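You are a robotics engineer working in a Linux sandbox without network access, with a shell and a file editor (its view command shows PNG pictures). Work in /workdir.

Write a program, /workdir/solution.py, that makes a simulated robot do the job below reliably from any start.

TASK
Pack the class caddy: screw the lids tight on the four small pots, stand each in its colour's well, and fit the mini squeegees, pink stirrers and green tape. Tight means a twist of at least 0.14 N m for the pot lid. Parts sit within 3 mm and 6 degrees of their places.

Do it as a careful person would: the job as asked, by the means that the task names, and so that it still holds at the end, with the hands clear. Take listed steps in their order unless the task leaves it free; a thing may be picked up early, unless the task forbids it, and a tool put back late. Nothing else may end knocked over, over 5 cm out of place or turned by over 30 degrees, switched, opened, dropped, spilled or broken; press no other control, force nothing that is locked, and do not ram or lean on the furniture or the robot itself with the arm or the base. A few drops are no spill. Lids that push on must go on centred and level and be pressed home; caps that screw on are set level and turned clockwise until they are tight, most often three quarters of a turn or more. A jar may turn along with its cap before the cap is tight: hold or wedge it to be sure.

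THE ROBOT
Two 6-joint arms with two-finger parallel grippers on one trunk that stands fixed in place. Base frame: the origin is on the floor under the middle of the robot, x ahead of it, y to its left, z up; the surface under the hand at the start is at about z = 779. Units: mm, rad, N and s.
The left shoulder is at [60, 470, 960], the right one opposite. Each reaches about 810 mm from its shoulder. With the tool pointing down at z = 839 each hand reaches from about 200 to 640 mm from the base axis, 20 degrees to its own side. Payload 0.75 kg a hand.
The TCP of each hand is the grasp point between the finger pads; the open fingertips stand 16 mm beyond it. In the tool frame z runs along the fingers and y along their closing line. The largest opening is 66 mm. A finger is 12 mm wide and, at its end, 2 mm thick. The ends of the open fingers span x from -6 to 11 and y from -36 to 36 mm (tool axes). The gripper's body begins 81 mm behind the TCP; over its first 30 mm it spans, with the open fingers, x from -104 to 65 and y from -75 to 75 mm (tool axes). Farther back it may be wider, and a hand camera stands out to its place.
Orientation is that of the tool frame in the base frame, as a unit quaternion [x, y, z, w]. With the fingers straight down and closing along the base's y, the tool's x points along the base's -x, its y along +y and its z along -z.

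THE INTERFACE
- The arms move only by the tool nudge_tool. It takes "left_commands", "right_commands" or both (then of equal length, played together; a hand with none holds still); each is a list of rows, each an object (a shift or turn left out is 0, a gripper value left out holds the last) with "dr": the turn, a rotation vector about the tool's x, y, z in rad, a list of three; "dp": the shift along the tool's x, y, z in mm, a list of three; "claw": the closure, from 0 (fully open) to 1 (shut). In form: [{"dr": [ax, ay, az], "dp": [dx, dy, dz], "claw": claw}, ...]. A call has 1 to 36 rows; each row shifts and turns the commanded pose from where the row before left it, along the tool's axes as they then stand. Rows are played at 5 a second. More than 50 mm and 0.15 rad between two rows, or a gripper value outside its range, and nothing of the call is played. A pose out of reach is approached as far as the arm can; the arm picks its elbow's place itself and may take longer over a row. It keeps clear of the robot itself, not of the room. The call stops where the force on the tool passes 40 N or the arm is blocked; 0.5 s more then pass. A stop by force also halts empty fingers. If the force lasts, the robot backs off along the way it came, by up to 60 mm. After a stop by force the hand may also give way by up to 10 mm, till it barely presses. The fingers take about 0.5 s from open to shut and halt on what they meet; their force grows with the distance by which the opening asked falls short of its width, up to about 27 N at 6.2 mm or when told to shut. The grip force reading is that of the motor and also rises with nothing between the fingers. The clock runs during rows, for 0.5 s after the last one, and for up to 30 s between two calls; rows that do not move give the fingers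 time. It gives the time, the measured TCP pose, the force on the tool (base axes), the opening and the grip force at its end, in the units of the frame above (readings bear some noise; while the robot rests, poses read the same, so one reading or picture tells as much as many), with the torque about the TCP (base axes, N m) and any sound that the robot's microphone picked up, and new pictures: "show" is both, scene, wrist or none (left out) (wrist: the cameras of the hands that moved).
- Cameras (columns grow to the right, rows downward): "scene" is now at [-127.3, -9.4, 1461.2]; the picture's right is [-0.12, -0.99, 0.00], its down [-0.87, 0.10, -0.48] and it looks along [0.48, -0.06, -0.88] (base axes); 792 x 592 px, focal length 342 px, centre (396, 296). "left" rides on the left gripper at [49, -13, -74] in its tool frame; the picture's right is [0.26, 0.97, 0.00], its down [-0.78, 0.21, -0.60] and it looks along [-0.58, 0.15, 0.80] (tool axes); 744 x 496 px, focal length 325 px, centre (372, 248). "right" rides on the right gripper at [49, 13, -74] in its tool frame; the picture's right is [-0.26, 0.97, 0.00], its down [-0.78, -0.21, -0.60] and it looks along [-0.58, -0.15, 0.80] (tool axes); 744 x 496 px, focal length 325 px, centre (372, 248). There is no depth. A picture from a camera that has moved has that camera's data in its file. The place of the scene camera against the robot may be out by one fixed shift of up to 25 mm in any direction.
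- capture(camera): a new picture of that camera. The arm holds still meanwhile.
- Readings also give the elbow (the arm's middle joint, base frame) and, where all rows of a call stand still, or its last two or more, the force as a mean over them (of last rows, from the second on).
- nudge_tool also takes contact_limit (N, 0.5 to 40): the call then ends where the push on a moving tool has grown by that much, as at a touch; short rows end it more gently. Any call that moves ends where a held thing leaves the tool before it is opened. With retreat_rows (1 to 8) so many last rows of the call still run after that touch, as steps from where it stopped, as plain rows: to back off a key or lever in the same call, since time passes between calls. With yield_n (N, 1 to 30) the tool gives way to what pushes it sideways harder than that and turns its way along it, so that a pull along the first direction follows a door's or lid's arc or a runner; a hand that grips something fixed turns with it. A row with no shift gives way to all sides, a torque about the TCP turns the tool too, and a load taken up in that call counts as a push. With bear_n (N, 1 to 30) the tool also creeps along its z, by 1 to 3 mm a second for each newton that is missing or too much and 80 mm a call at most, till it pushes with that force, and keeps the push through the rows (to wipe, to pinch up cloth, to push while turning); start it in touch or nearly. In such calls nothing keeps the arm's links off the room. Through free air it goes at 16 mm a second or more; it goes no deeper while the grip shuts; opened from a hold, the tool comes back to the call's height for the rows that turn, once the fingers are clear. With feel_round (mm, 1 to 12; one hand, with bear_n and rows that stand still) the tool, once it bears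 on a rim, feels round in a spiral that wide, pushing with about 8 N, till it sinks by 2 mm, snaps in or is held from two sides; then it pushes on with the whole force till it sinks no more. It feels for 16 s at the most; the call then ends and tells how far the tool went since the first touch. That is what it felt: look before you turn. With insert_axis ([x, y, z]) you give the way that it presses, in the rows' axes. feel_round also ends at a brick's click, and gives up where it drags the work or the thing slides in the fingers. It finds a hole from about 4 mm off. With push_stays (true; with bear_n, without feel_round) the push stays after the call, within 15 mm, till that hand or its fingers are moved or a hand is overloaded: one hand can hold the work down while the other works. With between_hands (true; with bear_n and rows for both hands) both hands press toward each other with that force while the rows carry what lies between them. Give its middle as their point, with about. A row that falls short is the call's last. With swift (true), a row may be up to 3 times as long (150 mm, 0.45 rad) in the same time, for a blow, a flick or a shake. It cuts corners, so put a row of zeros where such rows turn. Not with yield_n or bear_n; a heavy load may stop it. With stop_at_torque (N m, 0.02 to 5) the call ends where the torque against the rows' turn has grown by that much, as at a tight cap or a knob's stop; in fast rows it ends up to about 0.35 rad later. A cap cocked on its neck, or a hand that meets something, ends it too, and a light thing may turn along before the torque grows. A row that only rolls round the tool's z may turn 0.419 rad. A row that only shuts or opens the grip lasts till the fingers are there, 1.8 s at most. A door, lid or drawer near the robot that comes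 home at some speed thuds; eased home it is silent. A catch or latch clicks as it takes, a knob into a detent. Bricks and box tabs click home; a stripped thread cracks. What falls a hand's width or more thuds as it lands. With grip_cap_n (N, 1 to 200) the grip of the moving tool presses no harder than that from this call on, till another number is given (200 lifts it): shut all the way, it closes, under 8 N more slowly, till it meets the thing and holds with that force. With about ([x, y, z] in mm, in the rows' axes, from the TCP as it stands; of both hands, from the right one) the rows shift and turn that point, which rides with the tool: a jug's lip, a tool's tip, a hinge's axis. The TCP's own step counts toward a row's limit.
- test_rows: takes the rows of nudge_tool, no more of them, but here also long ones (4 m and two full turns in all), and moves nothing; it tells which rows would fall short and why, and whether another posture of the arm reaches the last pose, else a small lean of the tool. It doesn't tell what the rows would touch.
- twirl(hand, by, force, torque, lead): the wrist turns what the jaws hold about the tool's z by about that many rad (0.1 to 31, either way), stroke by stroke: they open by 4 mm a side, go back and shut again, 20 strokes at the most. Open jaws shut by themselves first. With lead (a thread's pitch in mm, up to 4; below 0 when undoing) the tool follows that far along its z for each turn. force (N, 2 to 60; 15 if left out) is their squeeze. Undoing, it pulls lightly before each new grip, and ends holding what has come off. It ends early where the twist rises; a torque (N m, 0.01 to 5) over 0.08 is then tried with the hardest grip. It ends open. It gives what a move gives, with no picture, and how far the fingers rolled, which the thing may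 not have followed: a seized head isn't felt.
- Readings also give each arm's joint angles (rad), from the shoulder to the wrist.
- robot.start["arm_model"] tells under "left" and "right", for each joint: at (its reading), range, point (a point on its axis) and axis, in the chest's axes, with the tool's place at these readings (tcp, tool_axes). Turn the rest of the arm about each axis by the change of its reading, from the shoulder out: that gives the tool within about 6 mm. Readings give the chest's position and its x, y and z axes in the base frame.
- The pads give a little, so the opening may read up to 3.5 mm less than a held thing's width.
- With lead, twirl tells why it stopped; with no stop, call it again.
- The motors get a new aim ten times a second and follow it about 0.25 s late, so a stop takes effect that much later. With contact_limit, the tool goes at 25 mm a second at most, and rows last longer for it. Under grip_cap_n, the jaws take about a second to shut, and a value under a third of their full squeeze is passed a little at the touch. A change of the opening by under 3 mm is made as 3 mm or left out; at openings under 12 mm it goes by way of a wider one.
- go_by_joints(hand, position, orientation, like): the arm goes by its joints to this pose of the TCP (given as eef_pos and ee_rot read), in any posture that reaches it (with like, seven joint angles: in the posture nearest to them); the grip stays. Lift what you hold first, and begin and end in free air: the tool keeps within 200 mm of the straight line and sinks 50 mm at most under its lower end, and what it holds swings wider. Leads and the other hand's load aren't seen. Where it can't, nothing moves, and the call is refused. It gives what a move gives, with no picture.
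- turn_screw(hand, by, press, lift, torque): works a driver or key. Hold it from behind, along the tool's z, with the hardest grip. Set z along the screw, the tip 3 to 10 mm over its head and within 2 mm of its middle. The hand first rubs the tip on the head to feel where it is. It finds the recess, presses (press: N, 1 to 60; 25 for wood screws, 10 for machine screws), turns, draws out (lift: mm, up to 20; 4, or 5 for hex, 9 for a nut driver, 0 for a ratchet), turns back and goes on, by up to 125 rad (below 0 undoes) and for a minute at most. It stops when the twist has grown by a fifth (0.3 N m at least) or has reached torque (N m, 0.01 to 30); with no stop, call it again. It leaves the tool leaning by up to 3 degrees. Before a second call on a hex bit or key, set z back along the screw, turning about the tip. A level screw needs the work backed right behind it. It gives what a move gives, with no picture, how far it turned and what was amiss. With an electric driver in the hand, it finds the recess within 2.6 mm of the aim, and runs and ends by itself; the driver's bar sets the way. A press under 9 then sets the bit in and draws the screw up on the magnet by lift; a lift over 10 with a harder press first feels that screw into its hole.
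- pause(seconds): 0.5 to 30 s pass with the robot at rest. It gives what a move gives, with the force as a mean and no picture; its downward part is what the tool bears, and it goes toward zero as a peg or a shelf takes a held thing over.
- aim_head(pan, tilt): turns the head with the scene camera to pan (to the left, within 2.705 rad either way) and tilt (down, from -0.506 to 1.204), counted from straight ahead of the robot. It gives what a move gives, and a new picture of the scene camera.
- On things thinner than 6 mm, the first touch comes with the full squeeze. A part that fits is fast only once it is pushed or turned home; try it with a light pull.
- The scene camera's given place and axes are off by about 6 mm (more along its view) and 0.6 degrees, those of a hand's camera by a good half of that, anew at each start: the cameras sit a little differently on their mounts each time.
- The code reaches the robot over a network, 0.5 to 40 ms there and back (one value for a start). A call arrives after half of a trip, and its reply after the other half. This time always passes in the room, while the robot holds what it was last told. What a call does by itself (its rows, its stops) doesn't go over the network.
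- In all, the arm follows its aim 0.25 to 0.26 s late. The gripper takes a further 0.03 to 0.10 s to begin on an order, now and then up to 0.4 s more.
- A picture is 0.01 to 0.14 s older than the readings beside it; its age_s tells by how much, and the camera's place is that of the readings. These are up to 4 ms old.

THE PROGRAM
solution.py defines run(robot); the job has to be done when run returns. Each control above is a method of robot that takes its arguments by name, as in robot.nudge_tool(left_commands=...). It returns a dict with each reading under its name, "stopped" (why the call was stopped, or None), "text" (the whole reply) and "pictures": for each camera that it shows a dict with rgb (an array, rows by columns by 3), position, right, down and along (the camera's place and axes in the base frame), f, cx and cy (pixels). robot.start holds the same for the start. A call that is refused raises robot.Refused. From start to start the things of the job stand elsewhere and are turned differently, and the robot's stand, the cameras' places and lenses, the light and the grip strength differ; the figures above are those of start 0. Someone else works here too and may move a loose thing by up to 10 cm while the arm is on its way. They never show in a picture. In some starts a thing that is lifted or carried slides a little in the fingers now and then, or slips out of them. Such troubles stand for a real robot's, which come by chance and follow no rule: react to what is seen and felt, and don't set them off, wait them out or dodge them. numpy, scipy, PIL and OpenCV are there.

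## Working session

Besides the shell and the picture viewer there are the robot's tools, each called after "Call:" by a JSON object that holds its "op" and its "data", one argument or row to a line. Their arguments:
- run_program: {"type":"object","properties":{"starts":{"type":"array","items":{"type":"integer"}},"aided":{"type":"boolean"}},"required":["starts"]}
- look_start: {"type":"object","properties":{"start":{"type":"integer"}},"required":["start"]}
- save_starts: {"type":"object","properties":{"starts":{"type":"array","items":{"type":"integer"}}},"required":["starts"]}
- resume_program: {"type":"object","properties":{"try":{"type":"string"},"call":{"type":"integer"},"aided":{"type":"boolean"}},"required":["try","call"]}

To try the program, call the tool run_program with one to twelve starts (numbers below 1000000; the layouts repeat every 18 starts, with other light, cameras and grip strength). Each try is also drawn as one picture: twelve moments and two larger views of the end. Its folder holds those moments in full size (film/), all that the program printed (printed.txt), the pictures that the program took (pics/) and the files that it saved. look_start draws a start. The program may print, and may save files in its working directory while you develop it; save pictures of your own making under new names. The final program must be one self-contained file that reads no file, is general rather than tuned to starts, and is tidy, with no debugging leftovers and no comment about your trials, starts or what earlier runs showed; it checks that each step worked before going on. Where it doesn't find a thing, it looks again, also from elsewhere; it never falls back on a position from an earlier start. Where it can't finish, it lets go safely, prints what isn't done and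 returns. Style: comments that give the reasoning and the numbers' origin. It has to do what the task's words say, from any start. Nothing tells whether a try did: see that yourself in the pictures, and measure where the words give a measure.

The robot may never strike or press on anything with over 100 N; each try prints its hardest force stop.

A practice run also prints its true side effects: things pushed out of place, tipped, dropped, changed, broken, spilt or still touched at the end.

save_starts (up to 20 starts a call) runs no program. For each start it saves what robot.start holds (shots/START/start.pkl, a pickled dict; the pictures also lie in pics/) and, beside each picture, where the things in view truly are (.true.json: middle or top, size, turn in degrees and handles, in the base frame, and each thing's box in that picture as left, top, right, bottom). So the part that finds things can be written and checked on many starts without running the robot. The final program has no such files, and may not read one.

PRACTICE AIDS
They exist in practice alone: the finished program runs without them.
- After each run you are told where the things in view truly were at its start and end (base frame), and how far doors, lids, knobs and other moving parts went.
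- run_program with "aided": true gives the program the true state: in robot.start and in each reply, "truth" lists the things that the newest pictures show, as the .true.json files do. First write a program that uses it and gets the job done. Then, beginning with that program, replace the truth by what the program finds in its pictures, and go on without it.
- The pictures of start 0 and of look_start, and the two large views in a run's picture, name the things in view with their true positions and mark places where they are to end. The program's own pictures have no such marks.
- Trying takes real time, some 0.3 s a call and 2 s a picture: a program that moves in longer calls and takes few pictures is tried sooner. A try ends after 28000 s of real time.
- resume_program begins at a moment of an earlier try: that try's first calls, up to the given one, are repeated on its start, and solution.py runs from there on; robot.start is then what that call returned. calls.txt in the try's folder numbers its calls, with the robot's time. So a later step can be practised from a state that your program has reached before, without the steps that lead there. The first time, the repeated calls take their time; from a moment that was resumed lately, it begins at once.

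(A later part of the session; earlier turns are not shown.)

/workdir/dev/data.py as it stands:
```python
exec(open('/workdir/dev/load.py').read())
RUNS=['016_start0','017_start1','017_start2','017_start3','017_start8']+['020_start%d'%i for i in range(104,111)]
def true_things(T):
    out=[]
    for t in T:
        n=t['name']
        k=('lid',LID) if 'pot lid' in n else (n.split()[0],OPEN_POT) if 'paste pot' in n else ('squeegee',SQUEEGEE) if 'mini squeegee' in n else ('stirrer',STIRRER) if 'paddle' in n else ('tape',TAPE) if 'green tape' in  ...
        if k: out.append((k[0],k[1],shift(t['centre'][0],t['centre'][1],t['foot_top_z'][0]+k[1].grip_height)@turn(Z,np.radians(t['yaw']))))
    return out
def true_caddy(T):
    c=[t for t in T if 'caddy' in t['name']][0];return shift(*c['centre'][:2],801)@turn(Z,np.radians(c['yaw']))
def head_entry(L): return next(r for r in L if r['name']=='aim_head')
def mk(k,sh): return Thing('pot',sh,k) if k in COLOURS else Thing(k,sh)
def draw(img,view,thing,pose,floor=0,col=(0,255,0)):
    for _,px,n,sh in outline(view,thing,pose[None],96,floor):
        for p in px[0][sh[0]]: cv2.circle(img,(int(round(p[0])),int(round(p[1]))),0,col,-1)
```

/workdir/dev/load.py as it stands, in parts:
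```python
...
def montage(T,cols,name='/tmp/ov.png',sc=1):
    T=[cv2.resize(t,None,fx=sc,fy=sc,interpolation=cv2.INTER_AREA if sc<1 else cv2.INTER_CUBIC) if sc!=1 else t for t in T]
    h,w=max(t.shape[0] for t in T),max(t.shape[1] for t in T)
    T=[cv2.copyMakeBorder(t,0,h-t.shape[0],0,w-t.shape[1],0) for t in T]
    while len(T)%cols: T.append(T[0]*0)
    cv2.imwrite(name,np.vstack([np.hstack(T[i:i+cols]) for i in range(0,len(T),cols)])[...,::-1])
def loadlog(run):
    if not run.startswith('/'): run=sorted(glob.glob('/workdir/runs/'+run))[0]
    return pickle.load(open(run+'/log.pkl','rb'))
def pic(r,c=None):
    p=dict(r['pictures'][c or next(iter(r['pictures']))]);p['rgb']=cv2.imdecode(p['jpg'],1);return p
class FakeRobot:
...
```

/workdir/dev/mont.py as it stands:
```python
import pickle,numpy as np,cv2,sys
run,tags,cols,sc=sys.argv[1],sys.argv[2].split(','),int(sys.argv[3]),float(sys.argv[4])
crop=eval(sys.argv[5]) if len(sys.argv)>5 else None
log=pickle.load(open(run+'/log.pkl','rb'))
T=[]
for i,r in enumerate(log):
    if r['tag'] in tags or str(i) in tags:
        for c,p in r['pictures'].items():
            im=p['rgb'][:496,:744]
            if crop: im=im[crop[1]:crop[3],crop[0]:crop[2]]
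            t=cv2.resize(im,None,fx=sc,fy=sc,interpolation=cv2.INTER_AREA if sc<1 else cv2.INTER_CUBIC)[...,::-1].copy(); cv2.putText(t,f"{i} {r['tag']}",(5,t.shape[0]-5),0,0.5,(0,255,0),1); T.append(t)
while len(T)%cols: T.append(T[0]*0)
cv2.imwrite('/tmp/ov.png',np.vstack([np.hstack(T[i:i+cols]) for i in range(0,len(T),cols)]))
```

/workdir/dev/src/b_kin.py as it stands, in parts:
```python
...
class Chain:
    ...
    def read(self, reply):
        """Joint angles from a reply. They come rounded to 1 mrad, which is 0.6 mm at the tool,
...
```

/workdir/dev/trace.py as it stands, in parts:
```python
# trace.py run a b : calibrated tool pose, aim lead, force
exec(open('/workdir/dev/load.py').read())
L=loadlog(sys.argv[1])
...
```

```bash
cd /workdir; python3 dev/drops.py '057_*' | cut -c1-170; grep -H 'Not done' runs/057_*/notes.txt
```

```text
== 057_start1
142 DROP lid from [331 -23 839] [set_lid, travel] -> (([329, -26, 785]), 0)
  REAL slip  call 375 s
     [375 the held thing left the tool; the commanded pose is now the  [run,peck_home,goes_in,aim,travel,follow
     [576 the stirrer does not sit right [run]
610 DROP tape from [ 552 -225  924] [aim, travel] -> (([ 548, -236,  786]), 0)
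636 DROP tape from [507 -88 854] [aim, travel] -> (([520, -58, 822]), 90)
683 DROP tape from [509 -88 864] [aim, travel] -> (([491, -80, 821]), 136)
     [697 the tape is not where it was seen [__init__,take_in_place,seize,sight]
== 057_start10
168 DROP yellow pot from [429 216 864] [tighten, travel] -> (([425, 216, 797]), 0)
214 DROP yellow pot from [367  69 922] [put_down, travel] -> (([324,  79, 797]), 0)
469 DROP squeegee from [ 513 -175  871] [pick, slide] -> (([ 510, -178,  810]), 2)
489 DROP squeegee from [ 513 -172  873] [pick, slide] -> (([ 510, -178,  810]), 3)
     [545 the squeegee does not sit right [run]
604 DROP squeegee from [368 -87 836] [aim, travel] -> (([ 382, -100,  783]), 87)
626 DROP squeegee from [ 372  -81 1054] [aim, travel] -> (([ 392, -102,  783]), 87)
     [665 the squeegee does not sit right [run]
752 DROP stirrer from [554 -19 962] [put_down, travel] -> (([516, -21, 808]), 86)
772 DROP stirrer from [ 552 -240  912] [aim, travel] -> (([ 549, -245,  827]), 0)
     [853 the stirrer does not sit right [run]
          x 2
     [906 no grip takes the stirrer to its place [__init__,fetch,bring,__init__,best_rout
     [915 no grip takes the stirrer to its place [__init__,fetch,easiest,easiest,__init__
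          x 7
     [1025 no grip takes the stirrer to its place [__init__,fetch,bring,__init__,best_rout
     [1034 no grip takes the stirrer to its place [__init__,fetch,easiest,easiest,__init__
== 057_start13
179 DROP yellow pot from [388  84 939] [tighten, travel] -> (([401,  96, 797]), 0)
     [232 the lid is not where it was seen [set_lid,bring,pick,seize,sight]
252 DROP lid from [ 355 -327  844] [put_down, travel] -> (([ 351, -342,  785]), 0)
375 DROP lid from [347  38 841] [set_lid, travel] -> (([345,  33, 816]), 0)
     [434 the blue pot is not in the left hand [tighten,twist_tight,twist_by,wind_back,
538 DROP red pot from [448  69 888] [aim, travel] -> (([457, 143, 801]), 89)
     [549 no grip takes the red pot to its place [__init__,fetch,easiest,easiest,__init__
          x 4
628 DROP white pot from [456 -60 859] [aim, travel] -> (([454, -68, 804]), 0)
     [723 the squeegee does not sit right [run]
763 DROP squeegee from [ 325 -243  949] [put_down, travel] -> (([ 303, -265,  783]), 87)
     [797 the squeegee does not sit right [run]
          x 4
     [899 the stirrer does not sit right [run]
957 DROP tape from [ 541 -250  941] [aim, travel] -> (([ 535, -278,  786]), 0)
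     [995 not everything sits right []
1036 DROP red pot from [466  73 872] [aim, travel] -> (([468,  65, 819]), 0)
     [1079 the squeegee does not sit right [run]
== 057_start15
184 DROP yellow pot from [396 100 931] [tighten, travel] -> (([418, 130, 797]), 0)
284 DROP white pot from [401  49 912] [tighten, travel] -> (([398, -93, 801]), 88)
     [324 the white pot is not where it was seen [prepare,bring,pick,seize,sight]
          x 2
     [392 the lid is not where it was seen [set_lid,bring,pick,seize,sight]
     [409 no grip takes the white pot to its place [prepare,bring,__init__,best_route]
646 DROP yellow pot from [500  21 907] [aim, travel] -> (([495, -32, 817]), 132)
     [666 the yellow pot is not where it was seen [__init__,fetch,bring,pick,seize,sight]
     [698 no yellow pot is in sight [__init__,fetch,easiest]
          x 2
     [742 no grip takes the yellow pot to its place [__init__,fetch,easiest,easiest,__init__
780 DROP blue pot from [ 503 -103  867] [aim, travel] -> (([ 497, -102,  813]), 44)
     [796 the blue pot is not where it was seen [__init__,fetch,bring,pick,seize,sight]
          x 2
1011 DROP stirrer from [559 -76 912] [aim, travel] -> (([546, -81, 803]), 90)
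1055 DROP stirrer from [559 -77 909] [aim, travel] -> (([546, -81, 803]), 90)
     [1097 no grip takes the stirrer to its place [__init__,fetch,bring,__init__,best_rout
1140 DROP stirrer from [ 531 -107  900] [aim, travel] -> (([ 602, -101,  797]), 112)
     [1156 no grip takes the stirrer to its place [__init__,fetch,bring,__init__,best_rout
     [1167 no grip takes the stirrer to its place [__init__,fetch,easiest,easiest,__init__
          x 2
     [1200 no grip takes the stirrer to its place [__init__,fetch,bring,__init__,best_rout
     [1215 no grip takes the stirrer to its place [__init__,fetch,easiest,easiest,__init__
          x 2
     [1287 not everything sits right []
     [1328 no grip takes the white pot to its place [prepare,bring,__init__,best_route]
          x 5
     [1360 the yellow pot is not where it was seen [__init__,fetch,bring,pick,seize,sight]
     [1392 no yellow pot is in sight [__init__,fetch,easiest]
     [1414 the yellow pot is not where it was seen [__init__,fetch,bring,pick,seize,sight]
          x 2
     [1473 no yellow pot is in sight [__init__,fetch,easiest]
     [1503 no grip takes the stirrer to its place [__init__,fetch,easiest,easiest,__init__
          x 2
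     [1584 no grip takes the stirrer to its place [__init__,fetch,bring,__init__,best_rout
     [1621 no grip takes the stirrer to its place [__init__,fetch,easiest,easiest,__init__
     [1661 no grip takes the stirrer to its place [__init__,fetch,bring,__init__,best_rout
          x 2
     [1725 no grip takes the stirrer to its place [__init__,fetch,easiest,easiest,__init__
     [1763 no grip takes the stirrer to its place [__init__,fetch,bring,__init__,best_rout
     [1792 no grip takes the stirrer to its place [__init__,fetch,easiest,easiest,__init__
== 057_start16
143 DROP lid from [448 360 847] [set_lid, travel] -> (([436, 362, 785]), 0)
262 DROP white pot from [337 161 909] [tighten, travel] -> (([315, 174, 797]), 0)
339 DROP lid from [463 251 862] [set_lid, travel] -> (([451, 246, 785]), 0)
     [361 the right hand fell short of its aim [set_lid,bring,pick,seize,travel,follow,
     [376 no grip takes the lid to its place [set_lid,easiest,easiest,__init__,best_r
405 DROP lid from [343 257 865] [put_down, travel] -> (([353, 297, 785]), 180)
     [431 the left arm has no free way [set_lid,travel]
536 DROP squeegee from [441 107 924] [aim, travel] -> (([459,  94, 805]), 87)
     [594 the squeegee does not sit right [run]
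     [621 no grip takes the squeegee to its place [__init__,fetch,easiest,easiest,__init__
          x 5
     [698 the stirrer does not sit right [run]
          x 2
795 DROP tape from [384 -36 912] [aim, travel] -> (([ 354, -132,  786]), 180)
     [827 the tape does not sit right [run]
          x 2
     [885 not everything sits right []
     [907 the stirrer does not sit right [run]
     [927 no grip gets at the stirrer [__init__,take_in_place]
967 DROP lid from [331  72 878] [set_lid, travel] -> (([325,  77, 785]), 180)
1042 DROP blue pot from [347  49 934] [tighten, travel] -> (([342,  52, 797]), 0)
     [1118 no grip takes the squeegee to its place [__init__,fetch,easiest,easiest,__init__
          x 5
     [1174 not everything sits right []
== 057_start17
87 DROP lid from [408 189 862] [set_lid, travel] -> (([374, 138, 785]), 180)
108 DROP lid from [403 230 876] [set_lid, travel] -> (([353, 233, 785]), 0)
184 DROP lid from [378 278 863] [set_lid, travel] -> (([354, 265, 793]), 159)
203 DROP lid from [325 278 815] [pick, slide] -> (([322, 278, 785]), 0)
311 DROP lid from [520 317 908] [turn_over, travel] -> (([516, 315, 785]), 180)
347 DROP lid from [ 380 -146  806] [put_down, travel] -> (([ 379, -154,  785]), 0)
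  REAL slip  call 409 s
     [409 the held thing left the tool; the commanded pose is now the  [tighten,travel,follow,send,play,play]
429 DROP white pot from [545 222 844] [put_down, travel] -> (([542, 218, 797]), 0)
449 DROP white pot from [546 221 844] [put_down, travel] -> (([537, 215, 797]), 0)
470 DROP blue pot from [476 262 934] [put_down, travel] -> (([478, 254, 797]), 0)
528 DROP blue pot from [347  48 934] [tighten, travel] -> (([374,  72, 797]), 0)
550 DROP blue pot from [ 338  -21 1021] [put_down, travel] -> (([399,  -6, 801]), 88)
     [564 no grip takes the blue pot to its place [prepare,bring,__init__,best_route]
          x 2
632 DROP squeegee from [467 -98 890] [put_down, travel] -> (([ 499, -138,  783]), 87)
     [691 the squeegee does not sit right [run]
727 DROP squeegee from [ 517 -192  903] [put_down, travel] -> (([ 472, -135,  783]), 87)
     [738 no grip takes the squeegee to its place [__init__,fetch,easiest,easiest,__init__
          x 2
     [806 the squeegee does not sit right [run]
          x 2
     [879 the stirrer does not sit right [run]
     [975 no grip takes the blue pot to its place [prepare,bring,__init__,best_route]
          x 5
     [1034 the squeegee does not sit right [run]
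     [1063 not everything sits right []
== 057_start7
97 DROP red pot from [419  71 888] [tighten, travel] -> (([426,  95, 797]), 0)
     [150 the lid is not where it was seen [set_lid,bring,pick,seize,sight]
171 DROP lid from [ 541 -281  929] [put_down, travel] -> (([ 579, -351,  785]), 0)
352 DROP lid from [407  24 843] [put_down, travel] -> (([435,  35, 785]), 0)
520 DROP blue pot from [ 525 -126  866] [aim, travel] -> (([ 521, -121,  813]), 49)
     [534 the blue pot is not where it was seen [__init__,fetch,bring,pick,seize,sight]
          x 4
657 DROP squeegee from [ 461 -146  928] [put_down, travel] -> (([ 354, -161,  783]), 87)
678 DROP squeegee from [ 329 -133  837] [put_down, travel] -> (([ 352, -157,  783]), 87)
     [755 the stirrer does not sit right [run]
     [811 not everything sits right []
871 DROP blue pot from [ 510 -126  857] [pick, slide] -> (([ 523, -122,  813]), 46)
902 DROP blue pot from [ 513 -129  889] [aim, travel] -> (([ 523, -122,  813]), 37)
     [916 the blue pot is not where it was seen [__init__,fetch,bring,pick,seize,sight]
          x 3
     [961 not everything sits right []
== 057_start9
170 DROP lid from [471 204 869] [set_lid, travel] -> (([497, 194, 801]), 121)
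313 DROP white pot from [427 249 927] [tighten, travel] -> (([421, 251, 797]), 0)
372 DROP blue pot from [608 211 842] [put_down, travel] -> (([603, 217, 797]), 0)
     [422 the lid is not where it was seen [set_lid,bring,pick,seize,sight]
     [441 no grip takes the lid to its place [set_lid,easiest,easiest,__init__,best_r
          x 3
504 DROP yellow pot from [513 196 906] [aim, travel] -> (([502, 226, 797]), 0)
523 DROP yellow pot from [509 221 841] [pick, slide] -> (([503, 226, 797]), 0)
611 DROP squeegee from [475  48 899] [aim, travel] -> (([395, -16, 783]), 87)
635 DROP squeegee from [422  80 835] [put_down, travel] -> (([401,  76, 783]), 87)
     [785 the stirrer does not sit right [run]
     [856 not everything sits right []
          x 2
963 DROP lid from [ 437 -137  886] [put_down, travel] -> (([461, -76, 798]), 40)
     [1012 the lid is not where it was seen [set_lid,bring,pick,seize,sight]
     [1027 no grip takes the lid to its place [set_lid,bring,__init__,best_route]
     [1054 no lid is in sight [set_lid,easiest]
     [1068 the lid is not where it was seen [set_lid,bring,pick,seize,sight]
runs/057_start1/notes.txt:Not done: fit a tape at +15 mm
runs/057_start10/notes.txt:Not done: fit a stirrer at +103 mm
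runs/057_start15/notes.txt:Not done: shut the white pot for packing
runs/057_start15/notes.txt:Not done: fit a yellow pot at -30 mm
runs/057_start15/notes.txt:Not done: fit a stirrer at +68 mm
runs/057_start15/notes.txt:Not done: fit a stirrer at +103 mm
runs/057_start16/notes.txt:Not done: fit a squeegee at -45 mm
runs/057_start17/notes.txt:Not done: shut the blue pot for packing
runs/057_start7/notes.txt:Not done: fit a blue pot at +90 mm
runs/057_start9/notes.txt:Not done: shut the blue pot for packing
```

```bash
cd /workdir; sed -n '/^\[683/,$p' runs/057_start1/notes.txt | cut -c1-200 | head -50; cat /tmp/mont.py; for s in 1 7 9 10 15 16 17; do ls runs/057_start$s/pics/*.png | grep -v scene | tail -4 | xargs -n1 basename | tr '\n' ' '; echo; done
```

```text
[683 1011] DROP tape [509. -88. 864.]
fit a tape at +15 mm: dropped
[683 1011] SETBACK ['run', 'peck_home', 'goes_in', 'aim', 'travel', 'follow', 'send', 'play']
[690 1017] fit a tape at +15 mm
[694 1025]   tumbled tape [(np.float64(0.46), array([497., -84., 809.]), np.float64(0.02))]
[697 1028]   tumbled tape []
fit a tape at +15 mm: the tape is not where it was seen
[697 1028] SETBACK ['__init__', 'take_in_place', 'seize', 'sight']
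[704 1034] fit a tape at +15 mm
[708 1042]   tumbled tape [(np.float64(0.44), array([497., -86., 809.]), np.float64(0.01))]
[711 1045]   tumbled tape []
fit a tape at +15 mm: the tape is not where it was seen
[711 1045] SETBACK ['__init__', 'take_in_place', 'seize', 'sight']
[718 1051] inspect the caddy
[722 1060]   tumbled tape [(np.float64(0.46), array([497., -86., 809.]), np.float64(0.1))]
[725 1067]   seat red pot [ 0.02  1.08  0.59 -0.02  0.   -0.01] True
[725 1067]   seat yellow pot [-0.91  0.25  0.34 -0.05 -0.    0.14] True
[725 1067]   seat squeegee [ 0.45  0.61 -0.09 -0.02  0.01  0.01] True
[725 1067]   seat squeegee [-0.2  -0.27  0.    0.01 -0.01 -0.02] True
[728 1075]   seat white pot [ 0.05  0.36  0.64  0.03  0.   -0.  ] True
[728 1075]   seat blue pot [-0.63  0.29  0.52  0.02 -0.   -0.15] True
[728 1075]   seat stirrer [ 0.61 -0.47  0.11  0.01  0.01  0.  ] True
[728 1075]   seat stirrer [ 0.09  0.35  0.15 -0.01  0.    0.03] True
[728 1075] fit a tape at +15 mm
[733 1085]   tumbled tape []
fit a tape at +15 mm: the tape is not where it was seen
[733 1085] SETBACK ['__init__', 'take_in_place', 'seize', 'sight']
[740 1091] fit a tape at +15 mm
[744 1102]   tumbled tape []
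[759 1140]   tumbled tape [(np.float64(0.48), array([497., -84., 809.]), np.float64(0.01))]
[763 1150]   tumbled tape []
fit a tape at +15 mm: the tape is not where it was seen
[763 1150] SETBACK ['__init__', 'take_in_place', 'seize', 'sight']
[770 1157] fit a tape at +15 mm
[774 1168]   tumbled tape [(np.float64(0.41), array([497., -86., 809.]), np.float64(0.01))]
[777 1176]   tumbled tape []
fit a tape at +15 mm: the tape is not where it was seen
[777 1176] SETBACK ['__init__', 'take_in_place', 'seize', 'sight']
[784 1183] fit a tape at +15 mm
[788 1191]   tumbled tape [(np.float64(0.41), array([497., -84., 809.]), np.float64(0.01))]
[791 1194]   tumbled tape []
fit a tape at +15 mm: the tape is not where it was seen
[791 1194] SETBACK ['__init__', 'take_in_place', 'seize', 'sight']
[798 1200] fit a tape at +15 mm
[802 1208]   tumbled tape []
[810 1223]   tumbled tape [(np.float64(0.47), array([498., -86., 809.]), np.float64(0.01))]
[813 1225]   tumbled tape []
fit a tape at +15 mm: the tape is not where it was seen
[813 1225] SETBACK ['__init__', 'take_in_place', 'seize', 'sight']
[820 1232] inspect the caddy
import sys,cv2,numpy as np,glob
run=sys.argv[1];sc=float(sys.argv[2]);cols=int(sys.argv[3])
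T=[]
for n in sys.argv[4:]:
    f=glob.glob('/workdir/runs/%s/pics/%03d_*.png'%(run,int(n)))[0]
    im=cv2.imread(f)
    if 'scene' in f: im=cv2.resize(im[150:417,200:600],(744,496),interpolation=cv2.INTER_CUBIC)
    im=cv2.resize(im,None,fx=sc,fy=sc,interpolation=cv2.INTER_AREA);cv2.putText(im,f.split('/')[-1],(3,14),0,0.5,(255,255,255));T.append(im)
while len(T)%cols: T.append(T[0]*0)
cv2.imwrite('/tmp/ov.png',np.vstack([np.hstack(T[i:i+cols]) for i in range(0,len(T),cols)]))
858_right.png 869_right.png 871_right.png 873_right.png 
973_right.png 976_right.png 987_right.png 990_right.png 
975_left.png 984_right.png 993_right.png 997_right.png 
953_right.png 969_right.png 980_right.png 991_right.png 
984_left.png 986_left.png 988_left.png 993_right.png 
982_right.png 993_right.png 997_left.png 999_left.png 
975_left.png 978_right.png 983_left.png 993_left.png 
```

```bash
cd /workdir; cat > /tmp/m2.py <<'E'
# m2.py scale cols run:call ...   first hand picture at or after each call
exec(open('/workdir/dev/load.py').read())
sc=float(sys.argv[1]);cols=int(sys.argv[2]);T=[];Ls={}
for a in sys.argv[3:]:
    run,i=a.split(':');L=Ls.setdefault(run,None) or loadlog(run);Ls[run]=L;i=int(i)
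    while not L[i]['pictures'] or 'scene' in L[i]['pictures']: i+=1
    im=pic(L[i])['rgb'].copy();cv2.putText(im,'%s %d'%(run,i),(3,20),0,0.7,(255,255,255),2);T.append(im)
montage(T,cols,sc=sc)
E
python3 /tmp/m2.py 0.8 3 057_start1:694 057_start7:916 057_start9:1010 057_start10:906 057_start15:1160 057_start15:1358 057_start16:1118 057_start17:560 057_start15:400
```

```text
(no output)
```

View /tmp/ov.png

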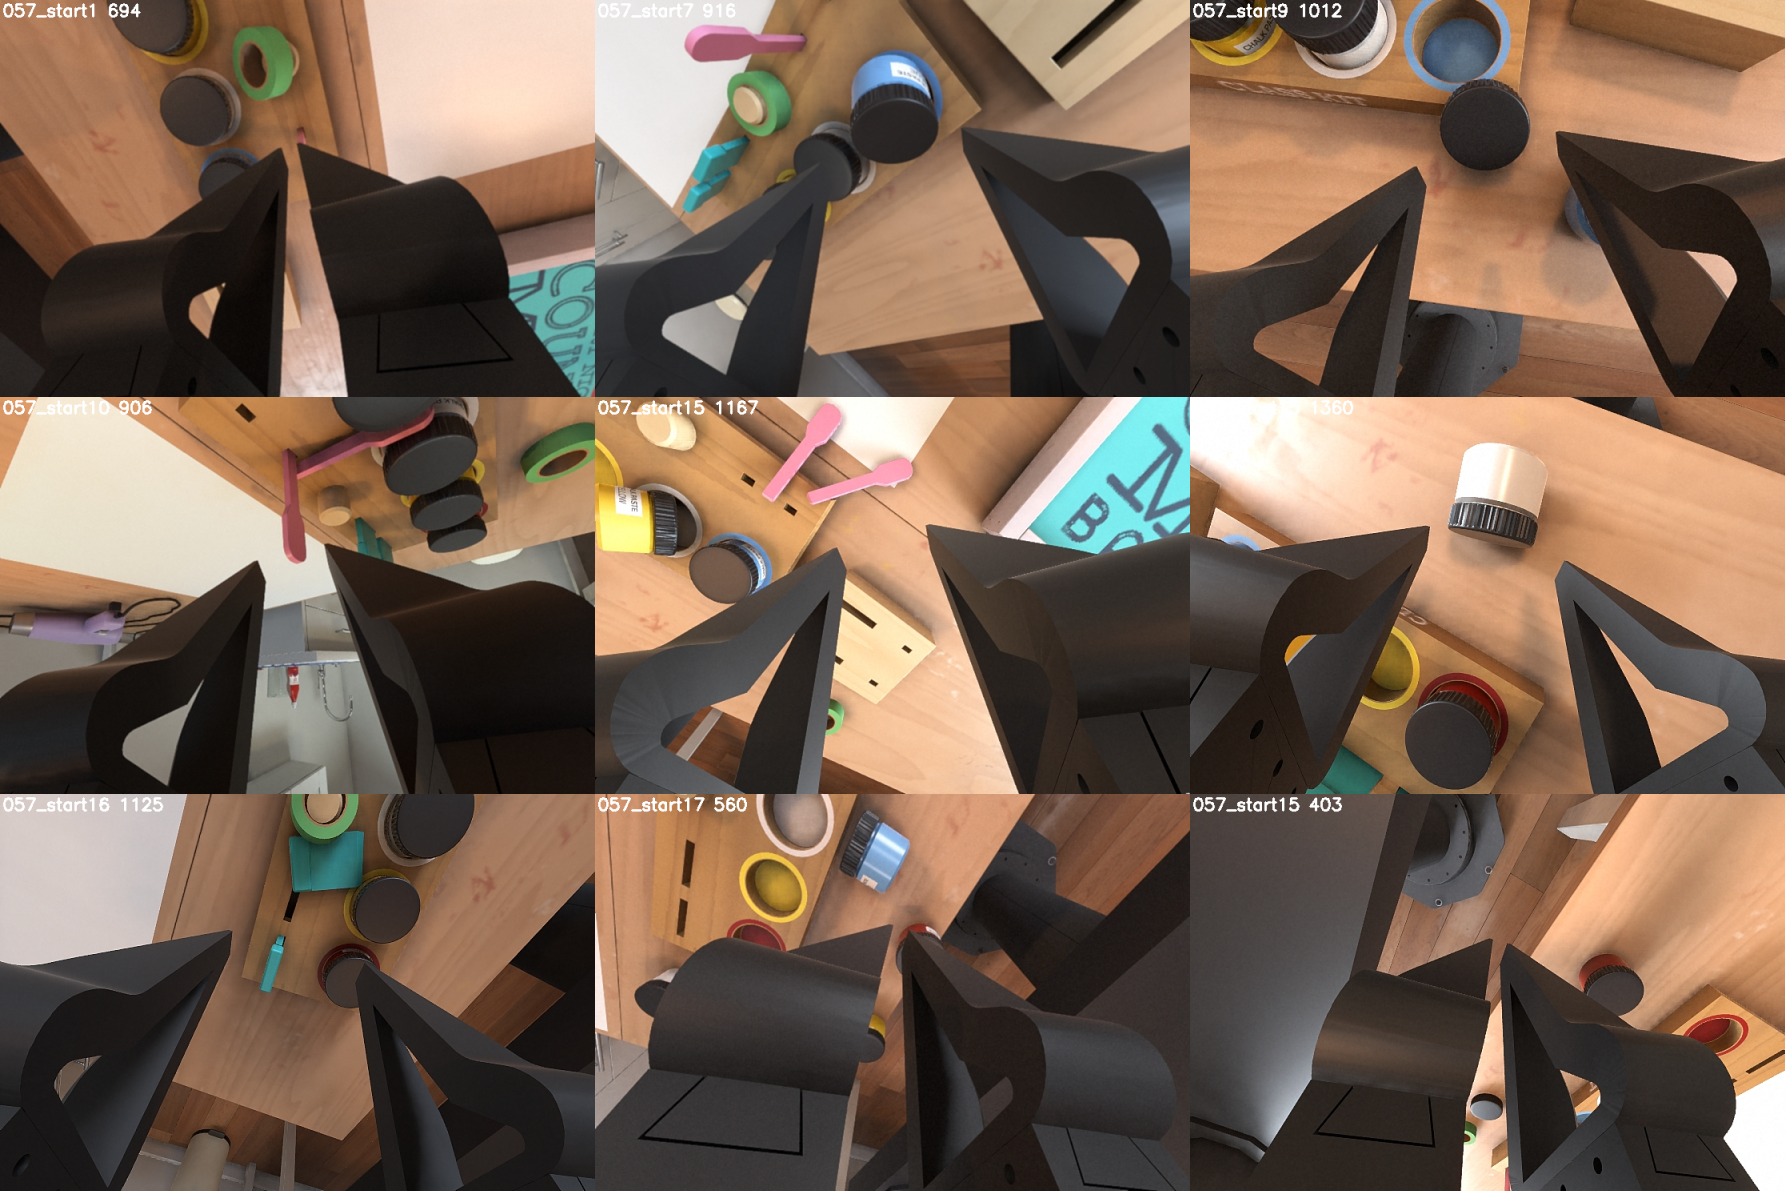

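```bash
cd /workdir; ls runs | sed 's/_start.*//' | sort | uniq -c | tail -22 | tr '\n' ' '; echo; grep -H 'left the tool\|is not in the' runs/0{49,52,54,55}_*/printed.txt runs/0{4[0-8],5[0136]}_*/notes.txt 2>/dev/null | grep -v '!!' | sed 's/; the commanded.*//; s/runs.//; s/.printed.txt//; s/.notes.txt//' | cut -c1-130; cat dev/src/d_shapes.py
```

```text
      4 036       4 037       6 038       4 039       8 040       4 041       8 042      10 043      10 044       1 045       1 046       1 047       8 048      10 049       2 050       6 051      12 052       4 053      12 054      12 055       4 056       8 057 
052_start306:shut the yellow pot for packing: stopped in row 7 (left hand): the held thing left the tool
055_start333:shut the blue pot for packing: stopped in row 24 (right hand): the held thing left the tool
055_start333:fit a white pot at +30 mm: stopped in row 5 (left hand): the held thing left the tool
055_start337:fit a white pot at +30 mm: stopped in row 17 (left hand): the held thing left the tool
041_start10:x: stopped in row 1 (right hand): the held thing left the tool
042_start1:shut the red pot for packing: stopped in row 2 (left hand): the held thing left the tool
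042_start1:backing off: stopped in row 1 (left hand): the held thing left the tool
042_start7:shut the blue pot for packing: the lid is not in the left hand
042_start7:fit a red pot at -90 mm: the red pot is not in the left hand
043_start39:shut the blue pot for packing: the blue pot is not in the left hand
043_start42:shut the blue pot for packing: stopped in row 1 (left hand): the held thing left the tool
043_start42:fit a squeegee at -45 mm: stopped in row 5 (left hand): the held thing left the tool
048_start45:fit a blue pot at +90 mm: stopped in row 1 (right hand): the held thing left the tool


# ---------------------------------------------------------------------------------------------
# The things, as measured in close pictures
# ---------------------------------------------------------------------------------------------

TABLE = 779.0
COLOURS = ("red", "yellow", "white", "blue")

# The caddy's frame lies in the middle of its top, x from the red well to the blue, y to the back.
CADDY_SIZE = np.array([250.0, 125.0, 22.0])
CADDY_TOP = TABLE + CADDY_SIZE[Z]
WELLS = {colour: (x, -28.0) for colour, x in zip(COLOURS, (-90.0, -30.0, 30.0, 90.0))}
RING_RADIUS = 28.0  # outer edge of the painted ring round a well
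SLOTS = {"squeegee": [(-95.0, 38.0), (-45.0, 38.0)], "stirrer": [(68.0, 38.0), (103.0, 38.0)]}
SLOT_SIZE = {"squeegee": (37.0, 5.7), "stirrer": (8.7, 4.7)}
PEG, PEG_RADIUS, PEG_HEIGHT = (15.0, 38.0), 12.0, 20.0
HOLE_DEPTH = 15.0

# The drying block's frame is in the middle of its top too, x from the squeegees to the stirrers.
BLOCK_SIZE = np.array([104.0, 90.0, 29.0])
BLOCK_SLOTS = {"squeegee": [(-24.0, -25.0), (-24.0, 25.0)], "stirrer": [(33.0, -25.0), (33.0, 25.0)]}
BLOCK_DEPTH = 24.0


def circle(radius, z, count=48):
    angles = np.linspace(0, 2 * np.pi, count, endpoint=False)
    return np.stack([radius * np.cos(angles), radius * np.sin(angles), np.full(count, z)], 1)


def drum(radius, low, high, chamfer=0.0):
    ends = [circle(radius - chamfer, low), circle(radius - chamfer, high)] if chamfer else []
    return np.vstack([circle(radius, low + chamfer), circle(radius, high - chamfer)] + ends)


def slab(*levels):
    """A flat convex part from its (width, thickness, height) at several levels."""
    return np.array([[x * width / 2, y * thickness / 2, z] for width, thickness, z in levels
                     for x in (-1, 1) for y in (-1, 1)])


def rounded_slab(width, thickness, low, high, radius):
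    corners = slab(*[(width - 2 * radius, thickness - 2 * radius, z) for z in (low + radius, high - radius)])
    ways = np.sign(corners - corners.mean(0))[:, None] * unit(np.array(list(np.ndindex(2, 2, 2))[1:]))
    return np.vstack(corners[:, None] + radius * ways)


class Box:
    """An obstacle: a box whose upright edges may be rounded, up to a cylinder."""

    def __init__(self, pose, low, high, rounded=False):
        self.into = inverse(pose @ shift(*np.add(low, high) / 2))
        self.half, self.top = np.subtract(high, low) / 2, (pose @ shift(*high))[Z, 3]
        self.radius = min(self.half[:2]) if rounded else 0.0

    def distance(self, points):
        beyond = np.abs(points @ self.into[:3, :3].T + self.into[:3, 3]) - self.half
        x, y, z = beyond[..., X] + self.radius, beyond[..., Y] + self.radius, beyond[..., Z]
        side = np.hypot(np.maximum(x, 0), np.maximum(y, 0)) + np.minimum(np.maximum(x, y), 0) - self.radius
        return np.hypot(np.maximum(side, 0), np.maximum(z, 0)) + np.minimum(np.maximum(side, z), 0)


class Shape:
    """A thing's form as convex parts, given upright from its foot. Its own frame is at the
    height where it is gripped, and x is the way across which it is gripped."""

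    def __init__(self, parts, grip_height, is_round, lying_tilt=np.pi / 2):
        self.parts = [part - [0, 0, grip_height] for part in parts]
        self.points = np.vstack(self.parts)
        self.grip_height, self.is_round = grip_height, is_round
        self.width = 2 * self.points[:, X].max()
        self.middle = shift(*(self.points.min(0) + self.points.max(0)) / 2)
        self.upright, self.lying = self.resting(np.eye(4)), self.resting(turn(X, lying_tilt))
        self.alike = spins(24 if is_round else 2)  # turns that leave it looking the same

    def boxes(self, pose):
        return [Box(pose, part.min(0), part.max(0), self.is_round) for part in self.parts]

    def foot(self, pose):
        """Height of the lowest point."""
        return carry(pose, self.points)[..., Z].min(-1)

    def resting(self, attitude):
        """The attitude (a turn), set down on the table with its middle over the origin."""
        centred = attitude @ inverse(self.middle)
        return shift(z=TABLE - self.foot(centred)) @ centred

    def slanted(self, pose, slant):
        """The pose(s), turned about the line between the pads and set down on the table again."""
        pose = pose @ turn(X, slant)
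        return shift(z=TABLE - self.foot(pose)) @ pose


LID = Shape([drum(22.7, 0, 12, 0.8)], 6, True)
OPEN_POT = Shape([drum(22, 0, 27, 1.5), drum(20.25, 26, 36)], 17, True)
SHUT_POT = Shape([drum(22, 0, 27, 1.5), drum(22.7, 27, 39, 0.8)], 33, True)
TAPE = Shape([drum(20.6, 0, 15)], 7.5, True)
CADDY = Shape([slab((*CADDY_SIZE[:2], 0), CADDY_SIZE)], CADDY_SIZE[Z], False)
PEG_SHAPE = Shape([drum(PEG_RADIUS, 0, PEG_HEIGHT)], 10, True)
# Lying, a squeegee rests on its blade's end and its thicker handle, 0.06 rad off level.
SQUEEGEE = Shape([slab((34, 1.2, 0), (36, 4.3, 5), (36, 4.3, 39)), rounded_slab(36, 9, 39, 52, 2)],
                 45, False, np.pi / 2 - 0.06)
STIRRER = Shape([slab((7.85, 3.8, 0), (7.85, 3.8, 53.2)),
                 slab(*[(width, 3.8, z) for width, z in ((7.85, 52.2), (15.6, 60.2), (15.6, 78.8), (14.4, 81.2),
                                                         (11, 83.2), (6, 84.5), (0.5, 85))])], 69, False)
```

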